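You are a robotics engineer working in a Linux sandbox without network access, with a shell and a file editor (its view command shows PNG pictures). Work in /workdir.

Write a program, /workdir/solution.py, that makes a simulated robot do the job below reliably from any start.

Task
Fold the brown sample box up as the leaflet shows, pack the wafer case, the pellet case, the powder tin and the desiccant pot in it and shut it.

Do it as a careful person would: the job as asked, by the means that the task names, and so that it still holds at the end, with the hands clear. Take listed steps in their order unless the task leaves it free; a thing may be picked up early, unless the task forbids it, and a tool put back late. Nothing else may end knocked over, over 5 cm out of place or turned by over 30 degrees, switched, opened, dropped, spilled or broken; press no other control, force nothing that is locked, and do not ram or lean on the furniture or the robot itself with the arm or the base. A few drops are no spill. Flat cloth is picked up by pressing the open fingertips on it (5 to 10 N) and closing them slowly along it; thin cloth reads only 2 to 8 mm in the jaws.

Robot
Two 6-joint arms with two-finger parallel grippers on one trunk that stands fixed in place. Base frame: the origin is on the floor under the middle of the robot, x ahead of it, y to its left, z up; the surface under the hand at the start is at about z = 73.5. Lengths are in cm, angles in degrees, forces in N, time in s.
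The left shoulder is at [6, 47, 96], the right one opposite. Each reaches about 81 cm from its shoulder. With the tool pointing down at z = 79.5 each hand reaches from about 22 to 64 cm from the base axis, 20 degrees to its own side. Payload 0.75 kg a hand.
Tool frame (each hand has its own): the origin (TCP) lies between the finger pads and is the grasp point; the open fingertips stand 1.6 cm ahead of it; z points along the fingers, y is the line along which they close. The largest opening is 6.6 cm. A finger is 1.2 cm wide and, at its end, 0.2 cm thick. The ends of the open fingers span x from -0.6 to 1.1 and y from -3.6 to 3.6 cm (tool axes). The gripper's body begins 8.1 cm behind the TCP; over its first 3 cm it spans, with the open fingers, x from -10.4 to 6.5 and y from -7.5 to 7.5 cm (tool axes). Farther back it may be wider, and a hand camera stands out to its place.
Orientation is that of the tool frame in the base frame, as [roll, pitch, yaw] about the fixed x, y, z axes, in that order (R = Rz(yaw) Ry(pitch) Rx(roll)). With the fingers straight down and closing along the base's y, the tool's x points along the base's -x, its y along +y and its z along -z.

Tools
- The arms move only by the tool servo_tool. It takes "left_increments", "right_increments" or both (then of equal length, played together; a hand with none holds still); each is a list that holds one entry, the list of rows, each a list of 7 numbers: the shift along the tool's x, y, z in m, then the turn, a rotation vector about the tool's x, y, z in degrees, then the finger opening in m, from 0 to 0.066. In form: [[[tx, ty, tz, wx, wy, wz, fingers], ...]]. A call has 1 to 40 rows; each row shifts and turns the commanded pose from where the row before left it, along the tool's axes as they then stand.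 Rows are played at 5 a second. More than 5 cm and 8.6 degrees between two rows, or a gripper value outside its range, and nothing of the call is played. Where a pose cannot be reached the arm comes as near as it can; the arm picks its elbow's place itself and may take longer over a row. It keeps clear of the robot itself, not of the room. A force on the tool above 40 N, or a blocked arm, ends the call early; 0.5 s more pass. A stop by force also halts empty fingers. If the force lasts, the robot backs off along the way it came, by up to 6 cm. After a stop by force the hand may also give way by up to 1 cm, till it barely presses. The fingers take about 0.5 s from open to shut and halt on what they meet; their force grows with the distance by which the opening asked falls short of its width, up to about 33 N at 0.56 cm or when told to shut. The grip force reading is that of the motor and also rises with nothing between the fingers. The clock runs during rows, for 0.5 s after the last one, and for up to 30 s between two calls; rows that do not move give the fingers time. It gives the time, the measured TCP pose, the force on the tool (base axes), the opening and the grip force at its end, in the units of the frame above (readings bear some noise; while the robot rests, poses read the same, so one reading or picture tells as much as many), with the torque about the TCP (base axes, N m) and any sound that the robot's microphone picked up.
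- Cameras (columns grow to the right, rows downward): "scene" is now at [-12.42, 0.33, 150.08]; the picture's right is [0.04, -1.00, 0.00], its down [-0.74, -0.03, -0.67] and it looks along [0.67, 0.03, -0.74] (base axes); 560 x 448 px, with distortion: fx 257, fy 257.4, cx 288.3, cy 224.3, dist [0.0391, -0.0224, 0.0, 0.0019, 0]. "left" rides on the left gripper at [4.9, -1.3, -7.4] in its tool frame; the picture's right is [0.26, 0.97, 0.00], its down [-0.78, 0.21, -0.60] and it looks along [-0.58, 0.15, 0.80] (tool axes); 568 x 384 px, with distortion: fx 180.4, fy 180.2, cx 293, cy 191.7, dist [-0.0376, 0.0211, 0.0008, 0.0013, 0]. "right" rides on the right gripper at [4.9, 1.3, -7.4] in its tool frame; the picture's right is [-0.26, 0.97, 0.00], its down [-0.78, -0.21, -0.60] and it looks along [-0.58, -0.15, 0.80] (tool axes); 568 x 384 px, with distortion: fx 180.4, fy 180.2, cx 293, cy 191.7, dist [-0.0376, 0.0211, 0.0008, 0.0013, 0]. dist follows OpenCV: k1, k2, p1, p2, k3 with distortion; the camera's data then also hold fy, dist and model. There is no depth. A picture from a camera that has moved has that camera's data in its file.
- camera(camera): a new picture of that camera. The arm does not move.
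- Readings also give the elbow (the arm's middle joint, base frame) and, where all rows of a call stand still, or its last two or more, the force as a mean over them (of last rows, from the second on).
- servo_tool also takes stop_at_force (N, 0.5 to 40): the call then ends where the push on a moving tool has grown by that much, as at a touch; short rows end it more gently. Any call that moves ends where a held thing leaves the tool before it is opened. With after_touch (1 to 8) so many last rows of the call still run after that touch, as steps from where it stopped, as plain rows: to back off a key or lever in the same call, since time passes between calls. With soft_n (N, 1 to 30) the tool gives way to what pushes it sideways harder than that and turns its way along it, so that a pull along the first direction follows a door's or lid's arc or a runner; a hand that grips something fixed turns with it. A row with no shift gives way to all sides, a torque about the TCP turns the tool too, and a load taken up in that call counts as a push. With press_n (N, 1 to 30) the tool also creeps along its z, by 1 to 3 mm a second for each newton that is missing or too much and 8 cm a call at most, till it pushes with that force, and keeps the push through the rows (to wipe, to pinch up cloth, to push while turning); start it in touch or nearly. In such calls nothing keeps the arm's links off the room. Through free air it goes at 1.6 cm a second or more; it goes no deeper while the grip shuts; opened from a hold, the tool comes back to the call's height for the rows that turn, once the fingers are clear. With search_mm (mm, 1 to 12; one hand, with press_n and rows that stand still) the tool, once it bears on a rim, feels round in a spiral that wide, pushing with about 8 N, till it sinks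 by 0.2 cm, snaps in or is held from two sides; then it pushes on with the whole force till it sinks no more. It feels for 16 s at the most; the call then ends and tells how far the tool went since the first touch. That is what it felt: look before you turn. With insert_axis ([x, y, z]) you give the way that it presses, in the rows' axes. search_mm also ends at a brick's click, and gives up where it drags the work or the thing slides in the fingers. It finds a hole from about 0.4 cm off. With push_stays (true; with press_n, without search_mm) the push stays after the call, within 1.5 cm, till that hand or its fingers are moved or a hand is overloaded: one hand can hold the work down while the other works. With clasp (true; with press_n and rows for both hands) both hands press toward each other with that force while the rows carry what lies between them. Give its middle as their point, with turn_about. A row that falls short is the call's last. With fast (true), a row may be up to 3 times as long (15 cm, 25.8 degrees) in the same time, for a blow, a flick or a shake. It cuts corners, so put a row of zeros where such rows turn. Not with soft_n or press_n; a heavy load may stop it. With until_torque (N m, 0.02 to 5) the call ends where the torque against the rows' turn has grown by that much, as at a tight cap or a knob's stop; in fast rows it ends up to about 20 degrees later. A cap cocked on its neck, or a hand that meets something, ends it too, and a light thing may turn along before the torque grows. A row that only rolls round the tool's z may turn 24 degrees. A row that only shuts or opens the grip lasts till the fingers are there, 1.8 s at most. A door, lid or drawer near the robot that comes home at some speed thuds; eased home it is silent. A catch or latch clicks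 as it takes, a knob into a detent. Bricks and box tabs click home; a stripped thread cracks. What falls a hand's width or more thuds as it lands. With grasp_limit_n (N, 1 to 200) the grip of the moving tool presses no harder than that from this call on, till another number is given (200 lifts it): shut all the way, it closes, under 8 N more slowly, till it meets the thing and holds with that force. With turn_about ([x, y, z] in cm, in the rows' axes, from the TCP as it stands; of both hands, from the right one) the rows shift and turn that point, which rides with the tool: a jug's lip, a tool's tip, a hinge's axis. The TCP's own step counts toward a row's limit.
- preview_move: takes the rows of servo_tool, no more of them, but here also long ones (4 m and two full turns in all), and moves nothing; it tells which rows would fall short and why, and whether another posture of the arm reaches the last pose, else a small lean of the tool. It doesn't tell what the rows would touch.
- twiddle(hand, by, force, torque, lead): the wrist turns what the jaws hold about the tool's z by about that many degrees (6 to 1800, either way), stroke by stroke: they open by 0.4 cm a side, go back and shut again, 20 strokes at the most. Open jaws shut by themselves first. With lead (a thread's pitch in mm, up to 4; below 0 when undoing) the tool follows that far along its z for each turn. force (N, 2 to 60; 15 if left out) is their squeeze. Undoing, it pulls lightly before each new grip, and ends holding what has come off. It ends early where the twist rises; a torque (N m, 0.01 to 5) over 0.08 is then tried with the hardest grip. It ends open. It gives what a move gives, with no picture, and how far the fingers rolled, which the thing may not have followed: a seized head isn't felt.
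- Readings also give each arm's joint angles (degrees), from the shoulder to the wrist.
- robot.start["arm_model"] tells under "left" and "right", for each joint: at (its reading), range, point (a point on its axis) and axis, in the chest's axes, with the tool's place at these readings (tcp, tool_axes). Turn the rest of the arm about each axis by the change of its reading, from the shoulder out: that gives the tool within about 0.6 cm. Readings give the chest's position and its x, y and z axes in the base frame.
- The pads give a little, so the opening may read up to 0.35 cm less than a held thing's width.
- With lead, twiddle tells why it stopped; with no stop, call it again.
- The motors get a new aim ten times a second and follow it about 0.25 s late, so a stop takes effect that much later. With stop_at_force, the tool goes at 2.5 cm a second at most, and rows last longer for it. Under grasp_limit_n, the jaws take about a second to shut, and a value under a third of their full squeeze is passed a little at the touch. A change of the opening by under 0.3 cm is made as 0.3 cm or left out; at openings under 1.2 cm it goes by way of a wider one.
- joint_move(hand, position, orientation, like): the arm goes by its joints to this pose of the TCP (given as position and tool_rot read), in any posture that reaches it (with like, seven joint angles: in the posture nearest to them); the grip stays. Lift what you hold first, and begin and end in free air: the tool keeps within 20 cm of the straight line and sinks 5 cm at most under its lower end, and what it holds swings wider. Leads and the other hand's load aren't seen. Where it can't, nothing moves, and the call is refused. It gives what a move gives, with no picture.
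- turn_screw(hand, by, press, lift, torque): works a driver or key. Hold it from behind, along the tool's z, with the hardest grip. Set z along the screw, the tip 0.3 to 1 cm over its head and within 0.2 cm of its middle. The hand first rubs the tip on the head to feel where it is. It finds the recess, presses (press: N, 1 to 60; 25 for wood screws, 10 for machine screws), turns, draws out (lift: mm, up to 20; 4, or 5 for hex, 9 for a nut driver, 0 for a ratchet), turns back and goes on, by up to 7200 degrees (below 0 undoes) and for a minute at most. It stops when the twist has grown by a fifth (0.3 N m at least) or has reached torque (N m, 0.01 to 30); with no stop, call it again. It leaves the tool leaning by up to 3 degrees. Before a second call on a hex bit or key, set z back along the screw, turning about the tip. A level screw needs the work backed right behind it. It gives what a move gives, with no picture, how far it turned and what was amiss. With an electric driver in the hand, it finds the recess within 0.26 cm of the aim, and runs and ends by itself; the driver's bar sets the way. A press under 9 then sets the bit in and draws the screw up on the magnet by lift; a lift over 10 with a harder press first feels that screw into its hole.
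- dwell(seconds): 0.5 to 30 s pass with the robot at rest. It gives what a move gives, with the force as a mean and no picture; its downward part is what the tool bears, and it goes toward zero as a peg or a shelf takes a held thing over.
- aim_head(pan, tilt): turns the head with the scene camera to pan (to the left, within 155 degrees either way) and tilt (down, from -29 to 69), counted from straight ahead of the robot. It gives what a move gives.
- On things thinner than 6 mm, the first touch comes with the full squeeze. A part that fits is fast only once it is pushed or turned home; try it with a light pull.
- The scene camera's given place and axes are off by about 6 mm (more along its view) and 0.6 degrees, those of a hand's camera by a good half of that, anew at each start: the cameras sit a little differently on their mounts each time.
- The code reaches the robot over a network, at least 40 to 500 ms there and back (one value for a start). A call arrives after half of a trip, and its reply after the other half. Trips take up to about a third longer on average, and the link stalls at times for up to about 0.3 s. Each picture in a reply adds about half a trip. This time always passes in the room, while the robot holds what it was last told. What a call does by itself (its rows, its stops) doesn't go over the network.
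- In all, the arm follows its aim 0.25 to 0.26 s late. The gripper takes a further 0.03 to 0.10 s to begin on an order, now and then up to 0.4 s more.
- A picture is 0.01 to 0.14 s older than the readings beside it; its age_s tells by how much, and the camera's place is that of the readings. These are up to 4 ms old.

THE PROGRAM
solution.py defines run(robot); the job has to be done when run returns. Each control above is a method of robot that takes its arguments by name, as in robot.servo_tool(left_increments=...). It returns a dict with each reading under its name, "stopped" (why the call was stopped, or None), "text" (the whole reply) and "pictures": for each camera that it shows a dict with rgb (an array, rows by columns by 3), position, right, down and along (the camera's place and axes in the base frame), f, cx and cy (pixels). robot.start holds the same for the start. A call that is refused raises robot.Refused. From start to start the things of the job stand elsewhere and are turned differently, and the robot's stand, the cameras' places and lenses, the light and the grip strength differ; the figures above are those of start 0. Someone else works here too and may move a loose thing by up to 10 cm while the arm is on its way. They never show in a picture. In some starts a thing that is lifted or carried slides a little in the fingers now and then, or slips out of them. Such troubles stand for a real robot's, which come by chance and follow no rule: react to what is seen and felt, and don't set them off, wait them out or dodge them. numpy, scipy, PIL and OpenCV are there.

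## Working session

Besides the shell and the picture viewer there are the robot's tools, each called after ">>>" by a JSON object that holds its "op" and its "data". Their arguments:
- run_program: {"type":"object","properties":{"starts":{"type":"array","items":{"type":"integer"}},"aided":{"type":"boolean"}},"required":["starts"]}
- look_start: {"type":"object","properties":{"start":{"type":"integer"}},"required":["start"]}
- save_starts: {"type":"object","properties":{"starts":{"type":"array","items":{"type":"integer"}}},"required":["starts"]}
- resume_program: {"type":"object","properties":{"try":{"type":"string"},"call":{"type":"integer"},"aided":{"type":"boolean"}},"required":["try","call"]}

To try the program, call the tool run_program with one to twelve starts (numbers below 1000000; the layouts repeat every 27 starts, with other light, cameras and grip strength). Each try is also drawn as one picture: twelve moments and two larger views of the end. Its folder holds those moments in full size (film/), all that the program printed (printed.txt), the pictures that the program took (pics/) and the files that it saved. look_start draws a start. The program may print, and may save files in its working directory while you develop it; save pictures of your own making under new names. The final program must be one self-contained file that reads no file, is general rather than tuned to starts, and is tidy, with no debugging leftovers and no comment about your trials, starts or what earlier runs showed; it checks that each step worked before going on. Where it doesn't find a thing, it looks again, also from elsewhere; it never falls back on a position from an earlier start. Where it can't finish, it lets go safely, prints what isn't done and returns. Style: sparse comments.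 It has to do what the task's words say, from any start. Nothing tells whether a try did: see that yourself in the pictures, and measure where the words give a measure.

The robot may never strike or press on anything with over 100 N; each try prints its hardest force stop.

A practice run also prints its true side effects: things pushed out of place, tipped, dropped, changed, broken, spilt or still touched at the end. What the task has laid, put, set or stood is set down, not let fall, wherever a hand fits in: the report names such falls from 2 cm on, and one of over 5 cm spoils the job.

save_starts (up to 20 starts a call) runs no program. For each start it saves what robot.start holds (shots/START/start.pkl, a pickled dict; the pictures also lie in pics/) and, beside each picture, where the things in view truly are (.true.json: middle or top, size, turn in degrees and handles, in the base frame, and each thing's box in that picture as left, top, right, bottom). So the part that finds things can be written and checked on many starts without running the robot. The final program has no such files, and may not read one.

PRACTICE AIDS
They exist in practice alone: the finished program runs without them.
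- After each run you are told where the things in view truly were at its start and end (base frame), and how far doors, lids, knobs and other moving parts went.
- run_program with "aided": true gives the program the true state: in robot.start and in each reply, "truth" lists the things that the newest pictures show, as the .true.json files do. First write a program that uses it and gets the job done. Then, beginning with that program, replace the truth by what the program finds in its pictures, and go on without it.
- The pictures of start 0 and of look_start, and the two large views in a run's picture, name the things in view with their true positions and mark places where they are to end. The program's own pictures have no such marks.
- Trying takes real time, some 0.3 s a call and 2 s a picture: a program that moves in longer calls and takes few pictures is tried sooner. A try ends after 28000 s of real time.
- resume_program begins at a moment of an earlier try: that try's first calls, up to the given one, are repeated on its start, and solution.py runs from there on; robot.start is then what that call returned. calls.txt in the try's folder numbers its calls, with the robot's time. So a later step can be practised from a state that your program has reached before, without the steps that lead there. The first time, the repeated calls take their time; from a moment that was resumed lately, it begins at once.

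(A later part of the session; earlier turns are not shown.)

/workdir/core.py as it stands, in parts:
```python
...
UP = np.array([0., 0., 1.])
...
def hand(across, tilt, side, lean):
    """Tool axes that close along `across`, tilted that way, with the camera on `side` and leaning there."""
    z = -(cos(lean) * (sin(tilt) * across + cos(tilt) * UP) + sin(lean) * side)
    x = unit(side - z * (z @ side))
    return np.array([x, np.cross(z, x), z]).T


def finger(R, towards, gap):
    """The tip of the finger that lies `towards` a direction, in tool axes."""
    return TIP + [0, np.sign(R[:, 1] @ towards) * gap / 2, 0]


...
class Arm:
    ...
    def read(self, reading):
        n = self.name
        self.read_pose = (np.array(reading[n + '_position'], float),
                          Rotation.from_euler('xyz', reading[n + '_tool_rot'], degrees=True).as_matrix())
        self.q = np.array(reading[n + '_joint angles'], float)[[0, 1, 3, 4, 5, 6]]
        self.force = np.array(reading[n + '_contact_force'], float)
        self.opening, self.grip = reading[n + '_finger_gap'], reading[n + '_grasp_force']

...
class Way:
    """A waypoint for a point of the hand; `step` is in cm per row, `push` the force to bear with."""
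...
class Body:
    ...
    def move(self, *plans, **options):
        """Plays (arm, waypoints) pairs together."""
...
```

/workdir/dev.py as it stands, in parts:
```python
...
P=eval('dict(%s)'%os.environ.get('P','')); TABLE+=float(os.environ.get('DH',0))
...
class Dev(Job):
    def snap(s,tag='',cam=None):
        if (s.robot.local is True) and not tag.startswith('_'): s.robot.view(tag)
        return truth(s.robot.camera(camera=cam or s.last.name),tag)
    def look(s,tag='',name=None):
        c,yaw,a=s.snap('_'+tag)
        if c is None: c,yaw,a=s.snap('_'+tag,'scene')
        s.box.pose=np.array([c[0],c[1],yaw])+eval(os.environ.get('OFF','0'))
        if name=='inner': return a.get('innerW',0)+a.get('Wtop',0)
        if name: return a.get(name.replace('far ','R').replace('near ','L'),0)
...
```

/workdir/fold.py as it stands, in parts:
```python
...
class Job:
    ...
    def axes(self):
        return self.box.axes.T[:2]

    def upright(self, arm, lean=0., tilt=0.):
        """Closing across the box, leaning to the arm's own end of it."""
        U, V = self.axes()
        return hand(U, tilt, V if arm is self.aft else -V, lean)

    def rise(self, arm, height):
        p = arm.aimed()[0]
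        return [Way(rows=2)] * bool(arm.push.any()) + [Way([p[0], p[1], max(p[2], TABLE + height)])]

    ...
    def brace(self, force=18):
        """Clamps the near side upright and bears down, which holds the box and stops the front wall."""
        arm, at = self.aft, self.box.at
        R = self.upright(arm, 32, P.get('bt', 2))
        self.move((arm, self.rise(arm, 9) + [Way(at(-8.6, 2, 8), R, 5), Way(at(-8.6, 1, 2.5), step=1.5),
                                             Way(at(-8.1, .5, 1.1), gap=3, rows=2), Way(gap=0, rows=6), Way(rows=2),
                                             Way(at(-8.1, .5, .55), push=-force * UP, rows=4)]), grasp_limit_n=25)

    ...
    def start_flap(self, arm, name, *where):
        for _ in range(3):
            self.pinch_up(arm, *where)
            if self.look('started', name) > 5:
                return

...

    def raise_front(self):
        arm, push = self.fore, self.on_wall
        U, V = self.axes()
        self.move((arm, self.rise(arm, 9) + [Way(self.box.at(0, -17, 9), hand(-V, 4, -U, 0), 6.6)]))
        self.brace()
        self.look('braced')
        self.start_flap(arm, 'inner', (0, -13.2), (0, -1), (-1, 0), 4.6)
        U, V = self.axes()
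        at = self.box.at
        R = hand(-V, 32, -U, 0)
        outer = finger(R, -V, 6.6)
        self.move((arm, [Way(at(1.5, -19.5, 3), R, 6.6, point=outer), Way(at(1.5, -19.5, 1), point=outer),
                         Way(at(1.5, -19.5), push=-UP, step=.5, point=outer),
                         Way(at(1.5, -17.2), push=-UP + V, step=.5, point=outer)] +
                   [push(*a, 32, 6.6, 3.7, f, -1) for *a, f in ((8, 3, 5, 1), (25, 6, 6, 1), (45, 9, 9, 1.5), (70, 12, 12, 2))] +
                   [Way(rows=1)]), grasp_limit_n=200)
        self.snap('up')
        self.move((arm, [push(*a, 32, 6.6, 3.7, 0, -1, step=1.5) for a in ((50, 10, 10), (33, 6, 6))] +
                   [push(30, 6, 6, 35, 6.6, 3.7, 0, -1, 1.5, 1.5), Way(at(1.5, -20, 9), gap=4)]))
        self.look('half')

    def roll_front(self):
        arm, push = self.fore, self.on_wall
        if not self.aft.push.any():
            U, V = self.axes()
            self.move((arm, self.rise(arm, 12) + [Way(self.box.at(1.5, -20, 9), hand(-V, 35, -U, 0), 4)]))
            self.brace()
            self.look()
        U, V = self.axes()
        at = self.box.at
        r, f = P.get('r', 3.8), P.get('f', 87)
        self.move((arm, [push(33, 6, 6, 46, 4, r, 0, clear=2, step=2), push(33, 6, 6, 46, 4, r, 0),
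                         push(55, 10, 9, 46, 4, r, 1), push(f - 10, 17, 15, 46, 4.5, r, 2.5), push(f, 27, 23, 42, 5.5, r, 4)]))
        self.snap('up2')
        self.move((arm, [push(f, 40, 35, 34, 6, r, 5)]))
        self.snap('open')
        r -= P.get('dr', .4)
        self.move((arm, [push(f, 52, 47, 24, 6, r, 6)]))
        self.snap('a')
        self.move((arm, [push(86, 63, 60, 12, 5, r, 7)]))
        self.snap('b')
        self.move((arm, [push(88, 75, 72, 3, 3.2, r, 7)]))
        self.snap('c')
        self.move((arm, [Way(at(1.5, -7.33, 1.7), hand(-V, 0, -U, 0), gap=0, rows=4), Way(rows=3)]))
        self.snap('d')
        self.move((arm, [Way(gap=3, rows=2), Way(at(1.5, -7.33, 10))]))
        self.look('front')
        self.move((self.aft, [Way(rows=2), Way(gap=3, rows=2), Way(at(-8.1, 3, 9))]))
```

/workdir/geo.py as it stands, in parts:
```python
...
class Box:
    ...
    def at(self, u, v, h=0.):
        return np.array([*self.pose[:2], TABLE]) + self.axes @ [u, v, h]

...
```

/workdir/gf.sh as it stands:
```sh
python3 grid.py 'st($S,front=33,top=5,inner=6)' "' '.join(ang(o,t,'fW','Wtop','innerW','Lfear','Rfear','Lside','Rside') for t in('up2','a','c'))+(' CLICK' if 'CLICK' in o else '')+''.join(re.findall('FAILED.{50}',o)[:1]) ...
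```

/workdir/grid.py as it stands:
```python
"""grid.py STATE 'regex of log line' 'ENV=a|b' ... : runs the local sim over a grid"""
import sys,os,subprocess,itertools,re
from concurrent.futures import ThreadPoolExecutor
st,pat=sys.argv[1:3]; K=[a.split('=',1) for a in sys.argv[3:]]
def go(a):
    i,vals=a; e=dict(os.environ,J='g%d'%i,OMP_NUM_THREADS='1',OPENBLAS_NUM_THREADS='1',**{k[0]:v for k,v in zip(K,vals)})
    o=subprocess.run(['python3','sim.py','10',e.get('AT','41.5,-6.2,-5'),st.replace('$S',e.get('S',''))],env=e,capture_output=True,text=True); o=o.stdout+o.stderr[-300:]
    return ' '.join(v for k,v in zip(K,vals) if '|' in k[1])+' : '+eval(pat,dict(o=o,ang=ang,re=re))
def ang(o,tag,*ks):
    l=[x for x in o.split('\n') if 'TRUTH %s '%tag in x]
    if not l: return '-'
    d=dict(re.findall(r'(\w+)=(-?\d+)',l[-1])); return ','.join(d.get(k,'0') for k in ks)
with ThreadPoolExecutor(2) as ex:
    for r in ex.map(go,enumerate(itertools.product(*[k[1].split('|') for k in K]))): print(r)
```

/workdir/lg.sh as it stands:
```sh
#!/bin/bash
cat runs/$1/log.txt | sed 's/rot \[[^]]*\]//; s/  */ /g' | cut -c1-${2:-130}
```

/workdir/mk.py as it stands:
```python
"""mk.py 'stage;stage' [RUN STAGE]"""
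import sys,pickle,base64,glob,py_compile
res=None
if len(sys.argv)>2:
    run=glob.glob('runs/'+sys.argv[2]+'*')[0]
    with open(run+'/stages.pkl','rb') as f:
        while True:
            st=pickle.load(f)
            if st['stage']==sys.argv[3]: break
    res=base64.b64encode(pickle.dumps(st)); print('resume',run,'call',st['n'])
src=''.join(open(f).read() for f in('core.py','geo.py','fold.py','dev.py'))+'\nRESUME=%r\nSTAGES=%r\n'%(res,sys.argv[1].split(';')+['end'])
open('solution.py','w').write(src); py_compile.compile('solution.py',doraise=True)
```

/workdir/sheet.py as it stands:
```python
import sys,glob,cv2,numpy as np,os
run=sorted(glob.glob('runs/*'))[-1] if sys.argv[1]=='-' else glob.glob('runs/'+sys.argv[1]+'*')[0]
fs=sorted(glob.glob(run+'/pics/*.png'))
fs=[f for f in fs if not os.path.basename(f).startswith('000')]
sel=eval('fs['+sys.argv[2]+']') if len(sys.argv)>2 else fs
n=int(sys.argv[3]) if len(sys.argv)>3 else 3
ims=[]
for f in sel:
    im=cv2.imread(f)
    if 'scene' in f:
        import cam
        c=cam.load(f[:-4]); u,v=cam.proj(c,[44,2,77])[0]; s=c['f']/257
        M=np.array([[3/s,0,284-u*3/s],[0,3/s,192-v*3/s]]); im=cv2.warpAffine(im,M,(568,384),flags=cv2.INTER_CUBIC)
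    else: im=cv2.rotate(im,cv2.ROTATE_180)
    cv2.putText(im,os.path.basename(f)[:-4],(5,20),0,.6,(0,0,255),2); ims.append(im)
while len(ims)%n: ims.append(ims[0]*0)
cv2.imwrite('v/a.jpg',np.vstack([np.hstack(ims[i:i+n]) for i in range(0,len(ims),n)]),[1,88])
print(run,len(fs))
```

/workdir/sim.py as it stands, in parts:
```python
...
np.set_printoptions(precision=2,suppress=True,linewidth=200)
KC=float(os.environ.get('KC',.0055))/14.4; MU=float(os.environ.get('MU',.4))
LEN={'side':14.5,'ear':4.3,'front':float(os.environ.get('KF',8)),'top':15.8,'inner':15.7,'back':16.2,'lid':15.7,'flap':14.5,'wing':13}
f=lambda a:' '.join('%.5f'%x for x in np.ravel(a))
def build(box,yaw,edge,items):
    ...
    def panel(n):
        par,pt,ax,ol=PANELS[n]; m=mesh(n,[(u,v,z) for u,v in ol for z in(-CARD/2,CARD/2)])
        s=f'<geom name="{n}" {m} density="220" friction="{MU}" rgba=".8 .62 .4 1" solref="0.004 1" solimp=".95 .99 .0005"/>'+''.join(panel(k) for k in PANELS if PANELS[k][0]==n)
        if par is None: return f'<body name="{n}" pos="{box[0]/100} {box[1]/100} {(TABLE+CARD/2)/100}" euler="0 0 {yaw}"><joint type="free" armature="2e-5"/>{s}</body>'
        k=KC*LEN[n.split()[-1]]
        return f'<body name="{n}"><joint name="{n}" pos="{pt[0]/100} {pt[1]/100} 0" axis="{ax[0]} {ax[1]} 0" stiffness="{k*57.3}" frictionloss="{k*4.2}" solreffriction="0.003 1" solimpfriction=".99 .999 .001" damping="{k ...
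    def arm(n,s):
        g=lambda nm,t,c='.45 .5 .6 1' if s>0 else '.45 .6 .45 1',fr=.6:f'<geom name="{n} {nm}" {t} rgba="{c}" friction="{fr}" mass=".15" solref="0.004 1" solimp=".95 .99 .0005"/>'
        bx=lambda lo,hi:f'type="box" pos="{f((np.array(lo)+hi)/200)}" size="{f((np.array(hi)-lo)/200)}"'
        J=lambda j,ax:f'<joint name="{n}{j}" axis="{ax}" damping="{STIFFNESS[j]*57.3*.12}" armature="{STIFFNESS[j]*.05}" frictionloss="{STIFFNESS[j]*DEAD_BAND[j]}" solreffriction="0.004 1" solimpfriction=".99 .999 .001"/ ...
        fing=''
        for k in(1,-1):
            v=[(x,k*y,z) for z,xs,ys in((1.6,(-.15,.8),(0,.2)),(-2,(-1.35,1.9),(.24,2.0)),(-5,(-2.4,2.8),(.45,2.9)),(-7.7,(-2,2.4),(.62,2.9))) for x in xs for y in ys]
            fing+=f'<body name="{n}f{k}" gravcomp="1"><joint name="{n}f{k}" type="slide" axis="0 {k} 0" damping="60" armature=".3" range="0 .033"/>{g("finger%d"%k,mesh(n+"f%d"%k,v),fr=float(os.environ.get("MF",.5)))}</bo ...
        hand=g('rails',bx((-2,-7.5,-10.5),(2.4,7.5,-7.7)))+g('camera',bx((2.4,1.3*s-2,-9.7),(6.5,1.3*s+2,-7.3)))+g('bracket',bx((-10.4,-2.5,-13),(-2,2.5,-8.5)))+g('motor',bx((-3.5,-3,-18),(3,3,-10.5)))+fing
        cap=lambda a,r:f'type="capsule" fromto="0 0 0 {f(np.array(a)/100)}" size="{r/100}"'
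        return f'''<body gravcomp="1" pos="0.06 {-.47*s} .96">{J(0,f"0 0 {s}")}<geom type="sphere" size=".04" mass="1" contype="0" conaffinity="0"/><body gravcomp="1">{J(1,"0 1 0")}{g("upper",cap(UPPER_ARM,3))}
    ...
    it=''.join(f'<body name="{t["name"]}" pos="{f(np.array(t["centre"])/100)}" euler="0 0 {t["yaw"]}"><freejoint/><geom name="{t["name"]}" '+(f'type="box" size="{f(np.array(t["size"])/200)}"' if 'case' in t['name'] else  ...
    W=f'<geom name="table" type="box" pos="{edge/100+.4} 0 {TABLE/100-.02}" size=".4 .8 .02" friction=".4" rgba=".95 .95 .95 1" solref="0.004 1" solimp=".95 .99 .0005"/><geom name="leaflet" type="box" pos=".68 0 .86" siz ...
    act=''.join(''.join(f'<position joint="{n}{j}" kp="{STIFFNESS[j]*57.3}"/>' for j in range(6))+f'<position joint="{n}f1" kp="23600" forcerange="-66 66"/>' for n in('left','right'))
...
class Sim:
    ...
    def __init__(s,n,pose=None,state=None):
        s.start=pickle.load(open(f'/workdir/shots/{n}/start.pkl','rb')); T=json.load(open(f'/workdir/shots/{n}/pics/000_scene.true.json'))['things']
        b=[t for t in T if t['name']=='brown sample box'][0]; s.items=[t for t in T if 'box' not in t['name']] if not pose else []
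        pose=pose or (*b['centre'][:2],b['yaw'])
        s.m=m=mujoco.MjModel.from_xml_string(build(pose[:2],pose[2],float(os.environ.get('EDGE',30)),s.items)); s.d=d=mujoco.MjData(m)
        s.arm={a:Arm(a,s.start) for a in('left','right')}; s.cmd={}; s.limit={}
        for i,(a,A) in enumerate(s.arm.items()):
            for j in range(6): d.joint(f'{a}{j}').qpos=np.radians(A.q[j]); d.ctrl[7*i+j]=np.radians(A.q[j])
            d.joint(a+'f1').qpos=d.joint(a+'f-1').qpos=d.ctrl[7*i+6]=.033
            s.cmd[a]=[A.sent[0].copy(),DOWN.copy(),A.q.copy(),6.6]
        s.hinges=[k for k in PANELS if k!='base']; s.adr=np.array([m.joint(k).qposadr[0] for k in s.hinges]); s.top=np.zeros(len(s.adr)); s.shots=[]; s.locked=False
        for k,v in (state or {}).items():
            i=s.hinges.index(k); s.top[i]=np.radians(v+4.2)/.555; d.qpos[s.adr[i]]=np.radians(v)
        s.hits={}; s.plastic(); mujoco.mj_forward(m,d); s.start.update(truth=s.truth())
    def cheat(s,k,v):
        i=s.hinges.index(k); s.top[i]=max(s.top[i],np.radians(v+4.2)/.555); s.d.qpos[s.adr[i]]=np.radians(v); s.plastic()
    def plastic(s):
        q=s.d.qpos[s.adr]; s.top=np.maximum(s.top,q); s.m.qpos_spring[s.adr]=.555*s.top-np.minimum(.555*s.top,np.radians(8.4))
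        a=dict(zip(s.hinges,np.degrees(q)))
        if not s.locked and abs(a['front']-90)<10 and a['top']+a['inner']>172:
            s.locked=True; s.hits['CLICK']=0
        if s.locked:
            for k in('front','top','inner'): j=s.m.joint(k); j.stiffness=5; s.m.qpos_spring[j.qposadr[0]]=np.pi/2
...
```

```bash
cd /workdir && python3 - <<'E'
s=open('fold.py').read()
s=s.replace("R = self.upright(arm, 32, P.get('bt', 2))","R = self.upright(arm, 32, -15)")
s=s.replace("Way(at(-8.6, 2, 8), R, 5), Way(at(-8.6, 1, 2.5), step=1.5),\n                                             Way(at(-8.1, .5, 1.1), gap=3, rows=2)","Way(at(-10, 2, 8), R, 5), Way(at(-8.9, 1, 2.8), step=1.5),\n                                             Way(at(-8.4, .5, 1.3), gap=3, rows=2)").replace("Way(at(-8.1, .5, .55), push","Way(at(-8.2, .5, .6), push")
s=s.replace("""push(f - 10, 17, 15, 46, 4.5, r, 2.5), push(f, 27, 23, 42, 5.5, r, 4)]))
""","""push(78, 15, 13, 46, 4.5, r, 2.5)]))
        self.move((self.aft, [Way(at(-8.1, .5, .6), self.upright(self.aft, 32, P.get('bt', 2)), push=self.aft.push, rows=6)]))
        self.snap('stood')
        self.move((arm, [push(f, 27, 23, 42, 5.5, r, 4)]))
""")
open('fold.py','w').write(s)
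E
python3 mk.py 'roll_front()'
./gf.sh 'S=68' 'KF=5' 'P=bt=0|bt=2|bt=5' 'MF=.5' 'MU=.4|.7'
python3 mk.py 'raise_front();roll_front();shift(41.5,-13,2);fold_wing(1);shift(44.5,-13,2);fold_wing(-1);fold_wing(0)' 022 'roll_front()'
```

```text
bt=0 .4 : 91,24,20,91,101,86,65 91,43,43,92,123,87,77 86,68,75,89,89,87,87 CLICK
bt=0 .7 : 91,23,19,91,101,87,65 91,40,42,92,119,87,74 91,40,63,92,128,87,90
bt=2 .4 : 91,24,19,90,101,88,65 91,43,43,90,123,88,77 86,69,74,89,89,88,87 CLICK
bt=2 .7 : 91,23,19,90,101,89,65 91,40,41,90,119,89,74 91,40,63,90,129,89,90'left bracket/right camera': 15'left bracket/right camera': 19
bt=5 .4 : 91,24,20,90,101,91,65 91,43,43,90,123,91,77 86,68,75,89,89,91,87 CLICK
bt=5 .7 : 91,24,19,90,101,91,65 91,40,41,90,119,92,74 91,39,64,90,129,92,90'left bracket/right camera': 15'left bracket/right camera': 18
resume runs/022_start10 call 54
```

>>> {"op": "resume_program", "data": {"try": "022_start10", "call": 54, "aided": true}}

```text
start 10: the program ran to its end; ended at 276 s after 49 calls; force stops 1, the hardest at 40 N; side effects: courier box lid is still touched; picture: runs/026_start10/film.png
truly, at the start (base frame, cm): brown sample box middle [48.3, -6.6, 73.6], turned 1.0 degrees; wafer case middle [42.9, 32.0, 74.4], turned -160.0 degrees; brown sample box inside top [48.3, -6.5, 73.8], turned 1.0 degrees; pellet case middle [57.0, 41.1, 74.4], turned -23.0 degrees; powder tin middle [52.6, -29.8, 74.5], turned -125.0 degrees; desiccant pot middle [44.6, -43.2, 74.5], turned -157.0 degrees; brown sample box left side middle [37.7, -6.9, 73.6], turned to -0.0 degrees (shut 90.0, open 0.0); brown sample box left front ear middle [38.0, -17.1, 73.6], turned to -0.0 degrees (shut 90.0, open 0.0); brown sample box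 left lid wing middle [38.3, 13.1, 73.6], turned to 0.0 degrees (shut 90.0, open 0.0); brown sample box left back ear middle [37.5, 3.1, 73.6], turned to 0.0 degrees (shut 90.0, open 0.0); brown sample box front wall middle [48.5, -16.7, 73.6], turned to -0.0 degrees (shut 90.0, open 0.0); brown sample box lid middle [47.8, 13.0, 73.6], turned to 0.0 degrees (shut 90.0, open 0.0); brown sample box wall top middle [48.6, -19.5, 73.6], turned to -0.0 degrees (shut 90.0, open 0.0); brown sample box back wall middle [48.1, 3.4, 73.6], turned to -0.0 degrees (shut 90.0, open 0.0); brown sample box inner wall middle [48.7, -22.2, 73.6], turned to 0.0 degrees (shut 90.0, open 0.0); brown sample box lid flap middle [47.6, 22.1, 73.6], turned to 0.0 degrees (shut 90.0, open 0.0)
truly, at the end (base frame, cm): brown sample box middle [41.5, -12.9, 73.7], turned 3.0 degrees; wafer case middle [42.9, 32.0, 74.4], turned -160.0 degrees; brown sample box inside top [41.5, -12.8, 73.8], turned 3.0 degrees; pellet case middle [57.0, 41.1, 74.4], turned -23.0 degrees; powder tin middle [52.6, -29.8, 74.5], turned -125.0 degrees; desiccant pot middle [44.6, -43.2, 74.5], turned -157.0 degrees; brown sample box lid middle [40.6, 6.7, 73.6], turned to 0.0 degrees (shut 90.0, open 0.0); brown sample box back wall middle [41.0, -2.9, 73.6], turned to -0.0 degrees (shut 90.0, open 0.0); brown sample box left lid wing middle [31.0, 6.5, 73.7], turned to 0.7 degrees (shut 90.0, open 0.0); brown sample box left back ear middle [35.3, -5.8, 76.5], turned to 86.8 degrees (shut 90.0, open 0.0); brown sample box right lid wing middle [48.1, 7.4, 75.5], turned to 95.1 degrees (shut 90.0, open 0.0); brown sample box lid flap middle [40.1, 15.8, 73.7], turned to 0.3 degrees (shut 90.0, open 0.0); brown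 sample box right back ear middle [47.3, -4.9, 76.6], turned to 80.3 degrees (shut 90.0, open 0.0); brown sample box left side middle [33.0, -13.4, 76.0], turned to 80.3 degrees (shut 90.0, open 0.0); brown sample box right side middle [50.3, -12.5, 76.0], turned to 75.7 degrees (shut 90.0, open 0.0); brown sample box left front ear middle [36.2, -21.1, 76.5], turned to 79.5 degrees (shut 90.0, open 0.0)
truly, parts that move: brown sample box left side turns from 90 (shut) to 0 (open) degrees: -0 at the start, -0 to 91.9 on the way, 80.3 at the end; brown sample box left front ear turns from 90 (shut) to 0 (open) degrees: -0 at the start, -0 to 98.9 on the way, 79.5 at the end; brown sample box left lid wing turns from 90 (shut) to 0 (open) degrees: 0 at the start, 0 to 0.7 on the way, 0.7 at the end; brown sample box left back ear turns from 90 (shut) to 0 (open) degrees: 0 at the start, 0 to 87.2 on the way, 86.8 at the end; brown sample box front wall turns from 90 (shut) to 0 (open) degrees: -0 at the start, -0.2 to 90.9 on the way, 50.6 at the end; brown sample box lid turns from 90 (shut) to 0 (open) degrees: 0 at the start, -0.2 to 0.1 on the way, 0 at the end; brown sample box wall top turns from 90 (shut) to 0 (open) degrees: -0 at the start, -0.1 to 84.2 on the way, 43.3 at the end; brown sample box back wall turns from 90 (shut) to 0 (open) degrees: -0 at the start, -0.1 to 0.2 on the way, -0 at the end
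FAILED a move was stopped: stopped in row 16 (left hand): the force on the tool passed its limit at 40 N (the readings are from after the stop); the commanded pose is now the measured one
```

```bash
cd /workdir; ./lg.sh $(ls runs | tail -1) 140
```

```text
# STAGE raise_front() call 54
160.7 r aim [ 40.62 -23.31 9. ] err [0.03 0.12 0.13] push [0. 0. 0.] F [-7. -3. 1.] gap 6.6 0.0
170.2 l aim [34.3 -5.05 0.6 ] err [-0.01 -0.22 0.81] push [ 0. 0. -18.] F [-4. 7. 27.] gap 0.2 22.0
 TRUTH _braced [42.7, -6.4, 73.7] -6.0 0 Lbear=87 Lfear=80 Lside=74 Rbear=81 Rfear=81 Rside=67
174.3 r aim [ 41.21 -20.58 0.26] err [-0.26 -0.36 -0.22] push [ 0. 3. -22.] F [-0. -2. 20.] gap 6.6 0.0
177.2 r aim [ 41.27 -19.97 0.32] err [-0.32 -0.96 -0.09] push [ 0. 3. -22.] F [-12. -14. 27.] gap 6.29 8.3
179.8 r aim [ 41.29 -19.78 1.26] err [-0.23 -0.76 0.08] push [ 0. 3. -22.] F [-13. -15. 28.] gap 6.07 5.7
 TRUTH pinched [42.7, -6.4, 73.6] -5.0 0 Lbear=87 Lfear=80 Lside=74 Rfear=81 Rside=67 Wtop=15 innerW=19
182.8 r aim [ 41.05 -22.13 2.68] err [ 0.04 0.04 -0.2 ] push [0. 0. 0.] F [ 8. 8. -4.] gap 6.12 0.1
 TRUTH _started [42.8, -6.3, 73.6] -5.0 0 Lbear=87 Lfear=80 Lside=73 Rfear=81 Rside=67 innerW=5
191.4 r aim [ 43.72 -13.02 10.8 ] err [ 0.08 -0.36 -0.19] push [0. 0. 0.] F [-5. -5. -0.] gap 6.6 0.0
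 TRUTH up [42.8, -6.3, 73.7] -4.0 0 Lbear=87 Lfear=82 Lside=74 Rbear=81 Rfear=81 Rside=67 Wtop=10 fW=68 innerW=12
195.0 r aim [ 42.55 -26.35 9. ] err [0.1 0.08 0.05] push [0. 0. 0.] F [ 6. 2. -5.] gap 4.0 0.1
 TRUTH _half [42.8, -6.3, 73.7] -4.0 0 Lbear=87 Lfear=80 Lside=74 Rbear=81 Rfear=81 Rside=67 Wtop=3 fW=33 innerW=7
# STAGE roll_front() call 67
200.7 r aim [ 43.64 -15.78 7.64] err [-0.08 0.14 0.06] push [ 0. 2. -1.] F [-6. -4. 3.] gap 4.47 0.0
202.8 l aim [34.75 -5.24 0.6 ] err [ 0.13 -0.15 0.85] push [ 0. 0. -18.] F [-7. 13. 27.] gap 0.2 21.9
 TRUTH stood [42.8, -6.3, 73.6] -4.0 0 Lbear=87 Lfear=90 Lside=92 Rbear=81 Rfear=87 Rside=67 Wtop=7 fW=85 innerW=10
205.1 r aim [ 43.8 -13.47 6.51] err [-0.08 -0.17 -0.16] push [ 0. 3. -3.] F [-6. -6. 5.] gap 5.43 0.0
 TRUTH up2 [42.9, -6.3, 73.6] -4.0 0 Lbear=87 Lfear=90 Lside=92 Rbear=81 Rfear=99 Rside=67 Wtop=22 fW=91 innerW=19
207.1 r aim [ 43.85 -12.85 5.23] err [-0.02 -0.01 -0.09] push [ 0. 2. -5.] F [-5. -5. 6.] gap 6.07 0.7
 TRUTH open [42.9, -6.3, 73.6] -4.0 0 Lbear=87 Lfear=90 Lside=92 Rbear=81 Rfear=110 Rside=71 Wtop=45 fW=91 innerW=20
209.1 r aim [ 43.83 -13.13 4.07] err [0.04 0.36 0.26] push [-0. -1. -6.] F [-4. -0. 8.] gap 6.16 2.6
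 TRUTH a [42.9, -6.3, 73.6] -4.0 0 Lbear=87 Lfear=90 Lside=92 Rbear=81 Rfear=120 Rside=80 Wtop=63 fW=90 innerW=20
210.8 r aim [ 43.82 -13.15 3.34] err [0.03 0.04 0.57] push [-0. -3. -6.] F [-8. -4. 15.] gap 5.08 1.1
 TRUTH b [42.9, -6.3, 73.6] -4.0 0 Lbear=87 Lfear=89 Lside=92 Rbear=81 Rfear=113 Rside=92 Wtop=84 fW=82 innerW=22
212.5 r aim [ 43.83 -13.01 2.42] err [0.07 0.3 1.74] push [-0. -6. -4.] F [-18. -11. 26.] gap 4.18 20.6
 TRUTH c [42.9, -6.3, 73.6] -4.0 0 Lbear=87 Lfear=90 Lside=92 Rbear=81 Rfear=113 Rside=92 Wtop=67 fW=84 innerW=43
215.2 r aim [ 43.79 -13.72 1.7 ] err [0.17 1.15 2.2 ] push [0. 0. 0.] F [-8. -6. 23.] gap 3.3 22.3
 TRUTH d [42.9, -6.3, 73.6] -4.0 0 Lbear=87 Lfear=99 Lside=92 Rbear=81 Rfear=112 Rside=92 Wtop=21 fW=91 innerW=94
222.4 r aim [ 43.79 -13.72 10. ] err [-0.06 -0.08 -0.46] push [0. 0. 0.] F [ 1. 1. -4.] gap 2.99 0.1
 TRUTH _front [43.0, -6.3, 73.6] -4.0 0 Lbear=87 Lfear=89 Lside=92 Rbear=80 Rfear=81 Rside=76 Wtop=44 fW=52 innerW=55
225.5 l aim [35.13 -2.74 9. ] err [-0.2 -0.03 -0.54] push [0. 0. 0.] F [ 4. -6. -5.] gap 2.99 0.0
# STAGE shift(41.5,-13,2) call 85
231.2 l aim [42.4 13.79 0.35] err [-0.06 -0.01 -0.1 ] push [ 0. 0. -10.] F [ 2. -2. 8.] gap 0.0 17.6
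234.8 r aim [42.93 -7.3 0.35] err [-0.23 0.02 -0.27] push [ 0. 0. -10.] F [ 5. 4. 12.] gap 0.0 17.4
239.4 r aim [ 41.53 -14. 9.35] err [-0.12 -0.04 -0.1 ] push [0. 0. 0.] F [-0. 1. -3.] gap 0.0 17.0
239.4 l aim [38.8 6.92 9.35] err [-0.14 -0.12 -0.36] push [0. 0. 0.] F [ 1. -0. -4.] gap 0.0 17.7
 TRUTH _shifted [41.8, -12.8, 73.6] 2.0 0 Lbear=87 Lfear=80 Lside=80 Rbear=80 Rfear=81 Rside=76 Wtop=43 fW=51 innerW=55
# STAGE fold_wing(1) call 89
241.3 r aim [41.7 -9.8 10. ] err [-0.11 0.01 -0.03] push [0. 0. 0.] F [-6. -5. 1.] gap 0.0 16.9
247.3 l aim [49.38 10.48 0.24] err [ 0.35 0.12 -0.15] push [ -3. -0. -22.] F [ 6. -1. 22.] gap 6.2 0.7
250.2 l aim [48.67 10.45 0.31] err [ 0.39 0.41 -0.11] push [ -3. -0. -22.] F [13. -7. 14.] gap 5.96 6.1
252.4 l aim [48.49 10.45 1.14] err [0.24 0.37 0.18] push [ -3. -0. -22.] F [ 7. -2. 16.] gap 5.63 6.0
 TRUTH pinched [41.3, -12.7, 73.7] 3.0 0 Lbear=87 Lfear=80 Lside=80 Rbear=80 Rfear=80 Rside=76 Rwing=36 Wtop=43 innerW=55
254.9 l aim [51.01 10.54 2.8 ] err [-0.21 -0.19 0.01] push [0. 0. 0.] F [-7. 7. 1.] gap 5.37 0.1
 TRUTH _started [41.3, -12.7, 73.7] 3.0 0 Lbear=87 Lfear=80 Lside=80 Rbear=80 Rfear=80 Rside=76 Rwing=14 innerW=55
257.9 l aim [51.33 10.86 6. ] err [-0.01 -0.09 -0.08] push [0. 0. 0.] F [-10. 5. 2.] gap 5.37 0.1
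262.0 r aim [38.41 4.17 0.35] err [-0.23 0. -0.21] push [ 0. 0. -22.] F [ 1. 3. 21.] gap 0.0 17.7
268.4 l aim [43.03 10.42 0.9 ] err [-0.63 -0.37 0.38] push [ -1. -0. -16.] F [-5. 7. 27.] gap 3.65 0.0
 TRUTH swept [41.3, -12.7, 73.7] 3.0 0 Lbear=87 Lfear=80 Lside=80 Rbear=80 Rfear=80 Rside=76 Rwing=172 innerW=55
270.9 l aim [46.97 10.63 8.17] err [-0.08 -0. -0.44] push [0. 0. 0.] F [-0. 1. -4.] gap 3.96 0.3
 TRUTH _wing [41.3, -12.7, 73.7] 3.0 0 Lbear=87 Lfear=80 Lside=80 Rbear=80 Rside=76 Rwing=95 innerW=55
# STAGE shift(44.5,-13,2) call 102
275.4 l # stops so far: 1, the hardest at 40 N | stopped in row 16 (left hand): the force on the tool passed its limit at 40 N (the readings
FAILED a move was stopped: stopped in row 16 (left hand): the force on the tool passed its limit at 40 N (the readings are from after the st
```

```bash
cd /workdir && ls runs/026*/pics/*.png | xargs -n1 basename | tr '\n' ' '; python3 sheet.py 026 '6:12' 3
```

```text
075_right.png 079_left.png 084_right.png 086_right.png 089_right.png 091_right.png 095_left.png 097_right.png 099_right.png 101_right.png 103_right.png 105_right.png 108_right.png 110_right.png 116_right.png 122_left.png 124_left.png 129_left.png 131_left.png runs/026_start10 19
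```

View /workdir/v/a.jpg

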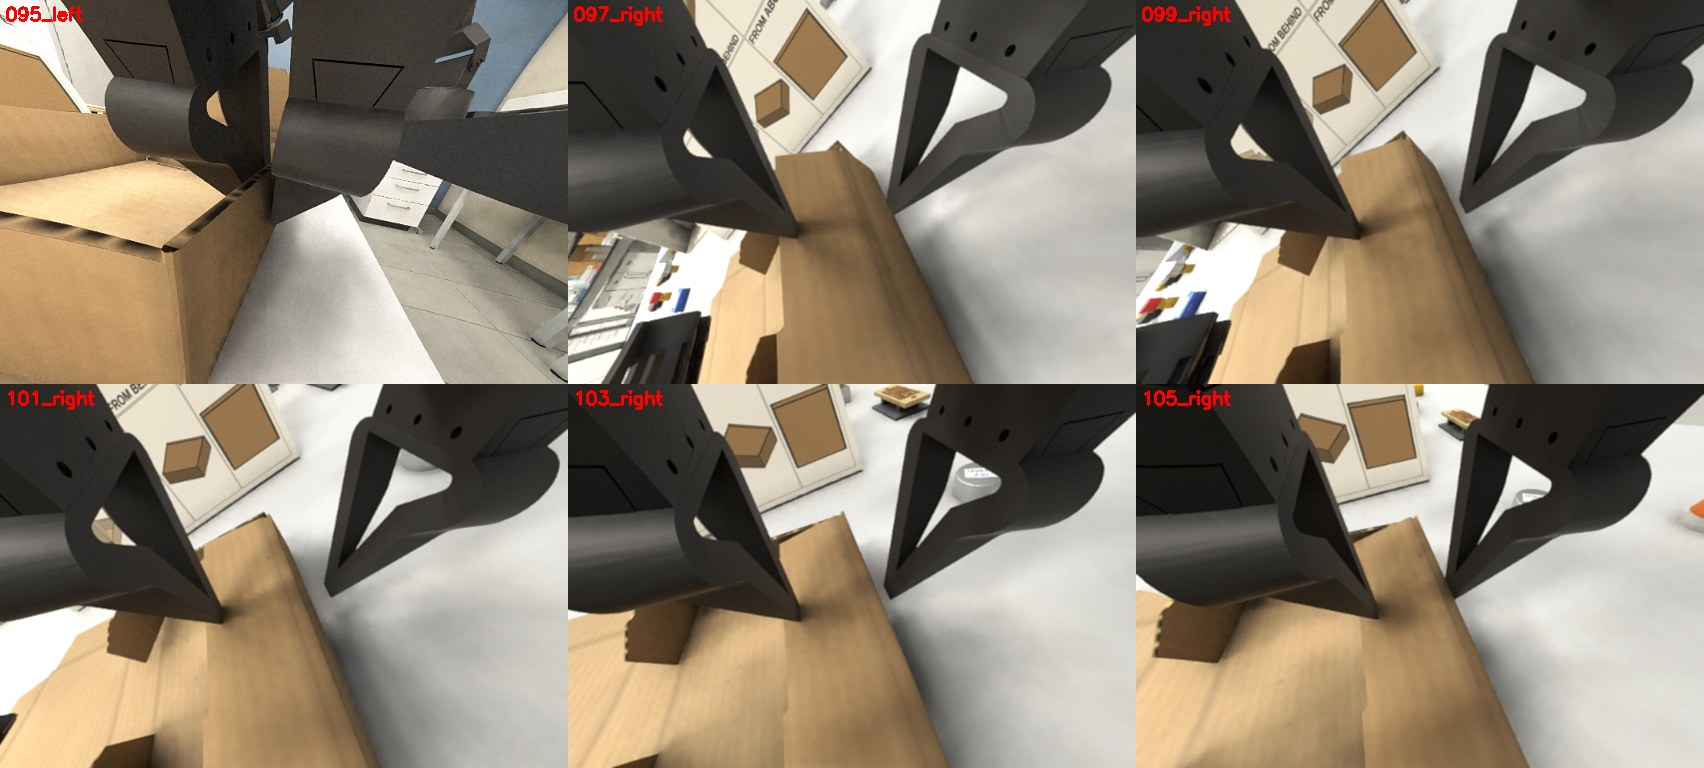

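```bash
cd /workdir && python3 - <<'E'
s=open('sim.py').read()
s=s.replace("KC=float(os.environ.get('KC',.0055))/14.4; MU=float(os.environ.get('MU',.4))","KC=float(os.environ.get('KC',.14))/19/15.8; MU=float(os.environ.get('MU',.7))")
s=s.replace("os.environ.get('KF',8)","os.environ.get('KF',16.4)").replace('frictionloss="{k*4.2}"','frictionloss="{k*5.3}"')
s=s.replace('rgba="{c}" friction="{fr}"','rgba="{c}" priority="2" friction="{fr}"').replace('size=".4 .8 .02" friction=".4"','size=".4 .8 .02" priority="1" friction=".4"')
s=s.replace("s.m.qpos_spring[s.adr]=.555*s.top-np.minimum(.555*s.top,np.radians(8.4))","s.m.qpos_spring[s.adr]=z=.555*s.top-np.minimum(.555*s.top,np.radians(9.7))\n        x=np.abs(q-z)/np.radians(19)+1e-6; s.m.jnt_stiffness[s.jid]=s.k0*np.tanh(x)/x")
s=s.replace("s.shots=[]; s.locked=False","s.shots=[]; s.locked=False; s.jid=[m.joint(k).id for k in s.hinges]; s.k0=m.jnt_stiffness[s.jid].copy()")
s=s.replace("i=s.hinges.index(k); s.top[i]=np.radians(v+4.2)/.555; d.qpos[s.adr[i]]=np.radians(v)","v,w=v if isinstance(v,tuple) else (v,v); i=s.hinges.index(k); s.top[i]=np.radians(w+4.2)/.555; d.qpos[s.adr[i]]=np.radians(v)")
open('sim.py','w').write(s)
E
python3 mk.py 'roll_front()'
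P=bt=5 J=1 python3 sim.py 10 42.8,-6.3,-4 'st((67,76),near_side=(74,80),front=33,top=3,inner=6)' | cut -c1-130 | sed 's/[LR]bear=[0-9]* //g'
```

```text
   TRUTH  [42.8, -6.3, 73.6] -4.0 0 Lfear=80 Lside=74 Rfear=80 Rside=67 Wtop=3 fW=33 innerW=6
# STAGE roll_front() call 0
   TRUTH _ [42.8, -6.2, 73.6] -3.8 0 Lfear=78 Lside=74 Rfear=78 Rside=70 fW=28
   TRUTH stood [43.0, -5.9, 73.6] -1.7 0 Lfear=88 Lside=92 Rfear=77 Rside=70 Wtop=6 fW=56 innerW=5
   TRUTH up2 [43.0, -5.8, 73.6] -1.5 0 Lfear=88 Lside=92 Rfear=77 Rside=70 Wtop=5 fW=62 innerW=4
   TRUTH open [43.0, -5.8, 73.6] -1.5 0 Lfear=88 Lside=92 Rfear=77 Rside=70 Wtop=4 fW=53 innerW=3
   TRUTH a [43.0, -5.8, 73.6] -1.6 0 Lfear=88 Lside=92 Rfear=77 Rside=70 Wtop=5 fW=50 innerW=4
   TRUTH b [43.0, -5.8, 73.6] -1.6 0 Lfear=88 Lside=92 Rfear=77 Rside=70 Wtop=8 fW=54 innerW=7
   TRUTH c [43.0, -5.8, 73.6] -1.6 0 Lfear=88 Lside=92 Rfear=77 Rside=70 Wtop=10 fW=61 innerW=9
   TRUTH d [42.9, -6.0, 73.6] -2.4 0 Lfear=89 Lside=92 Rfear=88 Rside=70 Wtop=4 fW=86 innerW=4
26.1 r #  HITS {'~bracket-camera': 1.2} aim [ 43.81 -13.61  10.  ] err [ 0.18 -0.34 -0.06] rot [-0.3 -0.  -0.2] push [0. 0. 0.] F 
   TRUTH _front [42.9, -5.9, 73.6] -1.9 0 Lfear=89 Lside=92 Rfear=82 Rside=70 Wtop=9 fW=72 innerW=8
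# STAGE end call 21
END 28.20000000001148
```

```bash
cd /workdir && P=bt=5 ALL=1 python3 sim.py 10 42.8,-6.3,-4 'st((67,76),near_side=(74,80),front=33,top=3,inner=6)' | cut -c1-150 | sed 's/[LR]bear=[0-9]* //g' | sed -n 3,12p
```

```text
2.3 r  aim [ 42.9  -26.36   9.  ] err [-0.05  0.02  0.01] rot [0.1 0.1 0.1] push [0. 0. 0.] F [ 3. -0. 11.] gap 4.0 0.0
9.6 l  aim [34.65 -5.23  0.6 ] err [-0.01  0.35 -0.16] rot [ 0.4  0.1 -0.2] push [  0.   0. -18.] F [-7. 10. 29.] gap 0.22 13.0
   TRUTH _ [42.8, -6.2, 73.6] -3.8 0 Lfear=78 Lside=74 Rfear=78 Rside=70 fW=28
14.1 r  aim [ 43.67 -15.68   7.64] err [ 0.05 -0.15 -0.12] rot [-0.2 -0.1 -0. ] push [ 0.  2. -1.] F [-15. -10.   8.] gap 4.52 1.0
16.0 l  aim [34.75 -5.16  0.6 ] err [ 0.17  0.26 -0.09] rot [0.3 0.1 0.1] push [  0.   0. -18.] F [-17.  23.  27.] gap 0.22 12.8
   TRUTH stood [43.0, -5.9, 73.6] -1.7 0 Lfear=88 Lside=92 Rfear=77 Rside=70 Wtop=6 fW=56 innerW=5
17.5 r  aim [ 43.83 -13.37   6.51] err [ 0.12 -0.5  -0.38] rot [-0.5  0.1 -0.2] push [ 0.  3. -3.] F [-15. -13.   9.] gap 5.52 1.4
   TRUTH up2 [43.0, -5.8, 73.6] -1.5 0 Lfear=88 Lside=92 Rfear=77 Rside=70 Wtop=5 fW=62 innerW=4
18.8 r  aim [ 43.87 -12.75   5.23] err [-0.18 -0.46 -0.72] rot [-0.8  0.4  0.3] push [ 0.  2. -5.] F [-15. -12.   7.] gap 6.02 1.3
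   TRUTH open [43.0, -5.8, 73.6] -1.5 0 Lfear=88 Lside=92 Rfear=77 Rside=70 Wtop=4 fW=53 innerW=3
```

View /workdir/v/a.jpg

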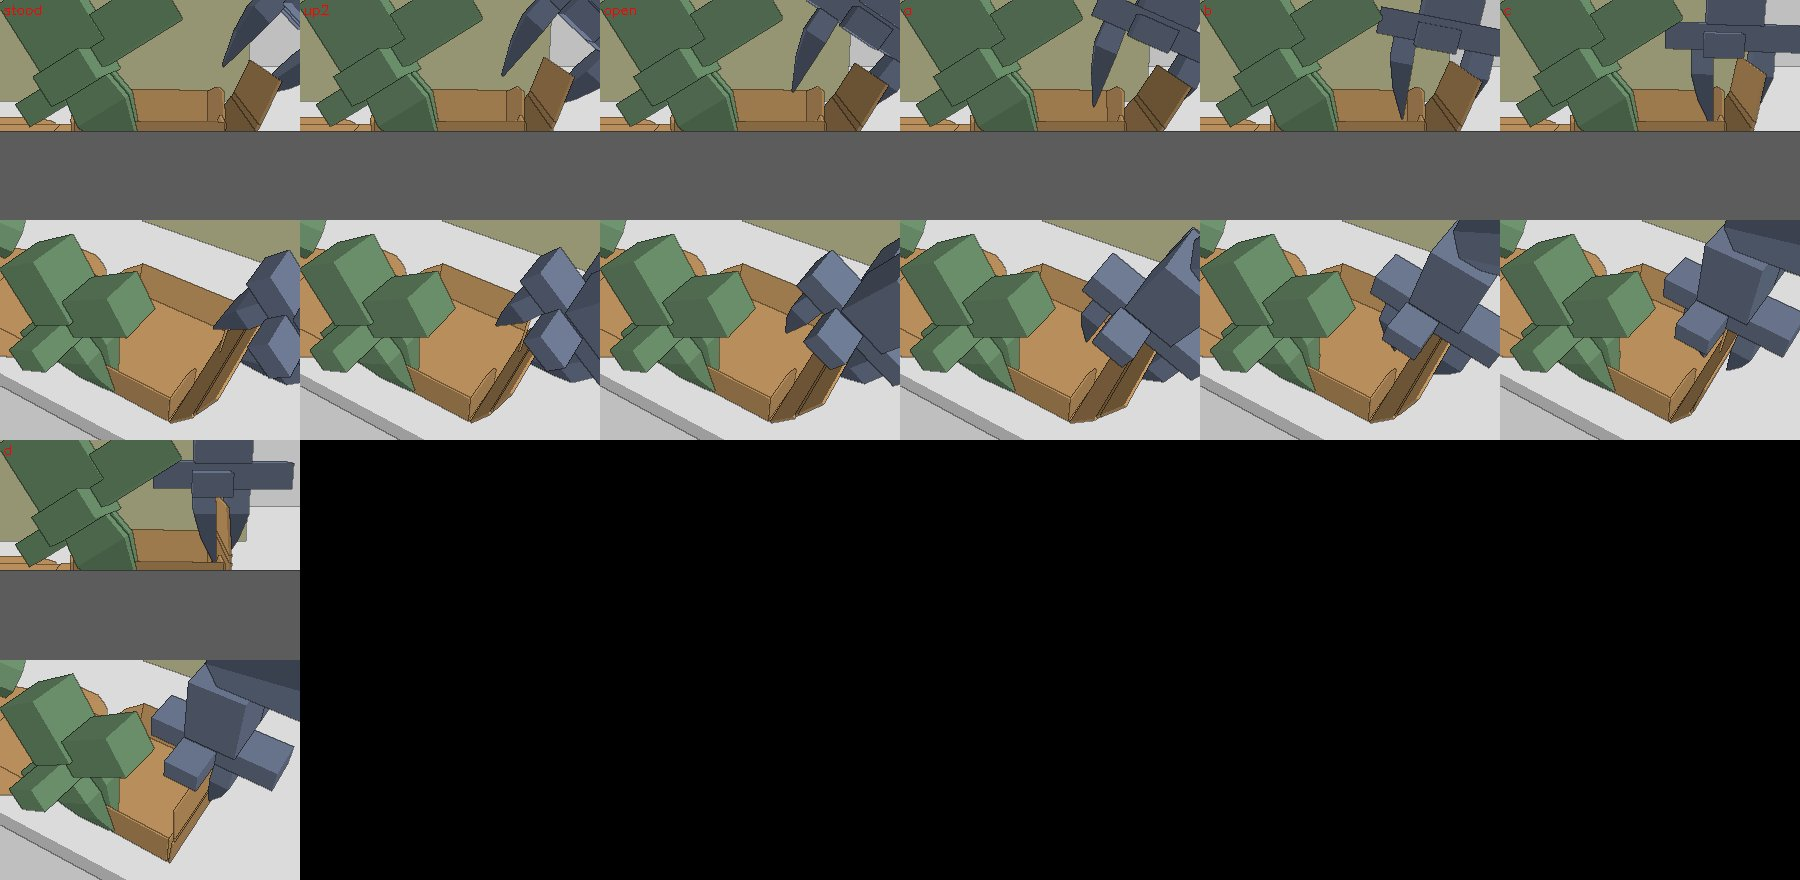

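```bash
cd /workdir && python3 - <<'E'
s=open('fold.py').read()
a=s.index("    def raise_front(")
s=s[:a]+'''    def stand_side(self, tilt):
        R = self.upright(self.aft, 32, tilt)
        return self.aft, [Way(self.box.at(-8.1, .5, .6), R, push=self.aft.push, rows=6)]

    def raise_front(self):
        arm, push = self.fore, self.on_wall
        U, V = self.axes()
        self.move((arm, self.rise(arm, 9) + [Way(self.box.at(0, -17, 9), hand(-V, 4, -U, 0), 6.6)]))
        self.brace()
        self.look('braced')
        if P.get('pinch', 1):
            self.start_flap(arm, 'inner', (0, -13.2), (0, -1), (-1, 0), 4.6)
        else:
            self.cheat('inner', 8), self.cheat('top', 4)
        U, V = self.axes()
        at = self.box.at
        R = hand(-V, 32, -U, 0)
        outer = finger(R, -V, 4)
        r = P.get('r', 3.6)
        self.move((arm, [Way(at(1.5, -19.5, 3), R, 4, point=outer), Way(at(1.5, -19.5, 1), point=outer),
                         Way(at(1.5, -19.5), push=-UP, step=.5, point=outer),
                         Way(at(1.5, -17.2), push=-UP + V, step=.5, point=outer)] +
                   [push(*a, 32, 4, r, f, -1) for *a, f in ((8, 3, 5, 1), (25, 6, 7, 1), (50, 9, 10, 1.5), (78, 10, 11, 2))]),
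                  grasp_limit_n=200)
        self.snap('up')
        self.move(self.stand_side(P.get('bt', 1)))
        self.snap('stood')
        self.move((arm, [push(90, 22, 19, 32, 2, r, 4, -1), push(90, 45, 20, 28, 1, r, 5, -1)]))
        self.snap('open')
        self.move((arm, [push(90, 63, 20, 22, 1, r, 5, -1), push(88, P.get('t1', 84), 22, 15, 1, r, 6, -1)]))
        self.snap('down')
        self.move((arm, [push(88, 60, 12, 22, 1, r, 1, -1, step=1.2), push(80, 45, 8, 32, 1, r, 0, -1, step=1.2),
                         push(45, 42, 6, 40, 1, r, 0, -1, 1, 1.5)]))
        self.look('half')

    def roll_front(self):
        arm, push = self.fore, self.on_wall
        U, V = self.axes()
        at = self.box.at
        r = P.get('r2', 3.4)
        self.move((arm, [push(45, 42, 6, 42, 4.5, r, 0, clear=2, step=2), push(47, 44, 8, 42, 4.5, r, 0),
                         push(70, 50, 12, 40, 5, r, 2), push(88, 55, 15, 32, 6, r, 4)]), grasp_limit_n=200)
        self.snap('up2')
        self.move((arm, [push(88, 80, 20, 20, 6, r, 6)]))
        self.snap('a')
        self.move((arm, [push(85, 90, 35, 10, 5, r, 7)]))
        self.snap('b')
        self.move((arm, [push(87, 90, 58, 3, 3.2, r, 7)]))
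        self.snap('c')
        self.move((arm, [Way(at(1.5, -7.33, 1.7), hand(-V, 0, -U, 0), gap=0, rows=4), Way(rows=3)]))
        self.snap('d')
        self.move((arm, [Way(gap=3, rows=2), Way(at(1.5, -7.33, 10))]))
        self.look('front')
        self.move((self.aft, [Way(rows=2), Way(gap=3, rows=2), Way(at(-8.1, 3, 9))]))
'''
open('fold.py','w').write(s)
E
python3 mk.py 'raise_front();roll_front()'
P=pinch=0 J=1 python3 sim.py 10 42.8,-6.3,-4 'st((67,76),near_side=(68,80))' | cut -c1-130 | sed 's/[LR]bear=[0-9]* //g'
```

```text
   TRUTH  [42.8, -6.3, 73.6] -4.0 0 Lfear=80 Lside=68 Rfear=80 Rside=67
# STAGE raise_front() call 0
   TRUTH _braced [42.8, -6.2, 73.6] -3.7 0 Lfear=78 Lside=74 Rfear=78 Rside=70
   TRUTH up [42.8, -6.1, 73.7] -3.2 1 Lfear=84 Lside=74 Rfear=83 Rside=70 Wtop=11 fW=75 innerW=11
   TRUTH stood [42.9, -6.1, 73.6] -2.9 0 Lfear=88 Lside=87 Rfear=83 Rside=70 Wtop=11 fW=76 innerW=12
   TRUTH open [42.9, -6.1, 73.6] -2.7 0 Lfear=90 Lside=88 Rfear=104 Rside=73 Wtop=33 fW=91 innerW=30
22.2 r #  HITS {'~bracket-camera': -0.4} aim [44.1  -9.41  4.54] err [-0.21  0.46  0.88] rot [ 0.5 -0.1  0.2] push [-0. -1. -6.] F
   TRUTH down [42.9, -6.0, 73.6] -2.4 0 Lfear=91 Lside=88 Rfear=111 Rside=81 Wtop=35 fW=91 innerW=60
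24.7 r #  HITS {'~bracket-camera': 0.3} aim [ 43.54 -18.07   8.21] err [ 0.  0. -0.] rot [-0.  0. -0.] push [0. 0. 0.] F [16.  7. 
   TRUTH _half [42.9, -6.0, 73.6] -2.3 0 Lfear=83 Lside=88 Rfear=80 Rside=75 Wtop=14 fW=44 innerW=28
# STAGE roll_front() call 13
   TRUTH up2 [43.1, -5.7, 73.6] -0.4 0 Lfear=86 Lside=89 Rfear=79 Rside=73 Wtop=11 fW=53 innerW=25
   TRUTH a [43.1, -5.7, 73.6] -0.5 0 Lfear=85 Lside=89 Rfear=78 Rside=72 Wtop=11 fW=49 innerW=25
   TRUTH b [43.1, -5.7, 73.6] -0.6 0 Lfear=85 Lside=89 Rfear=78 Rside=72 Wtop=11 fW=48 innerW=24
   TRUTH c [43.1, -5.7, 73.6] -0.6 0 Lfear=86 Lside=89 Rfear=78 Rside=72 Wtop=11 fW=53 innerW=24
   TRUTH d [43.0, -5.9, 73.6] -1.7 0 Lfear=89 Lside=88 Rfear=88 Rside=70 fW=86 innerW=13
   TRUTH _front [43.0, -5.9, 73.6] -1.7 0 Lfear=84 Lside=88 Rfear=80 Rside=70 Wtop=13 fW=45 innerW=26
# STAGE end call 26
END 37.800000000002605
```

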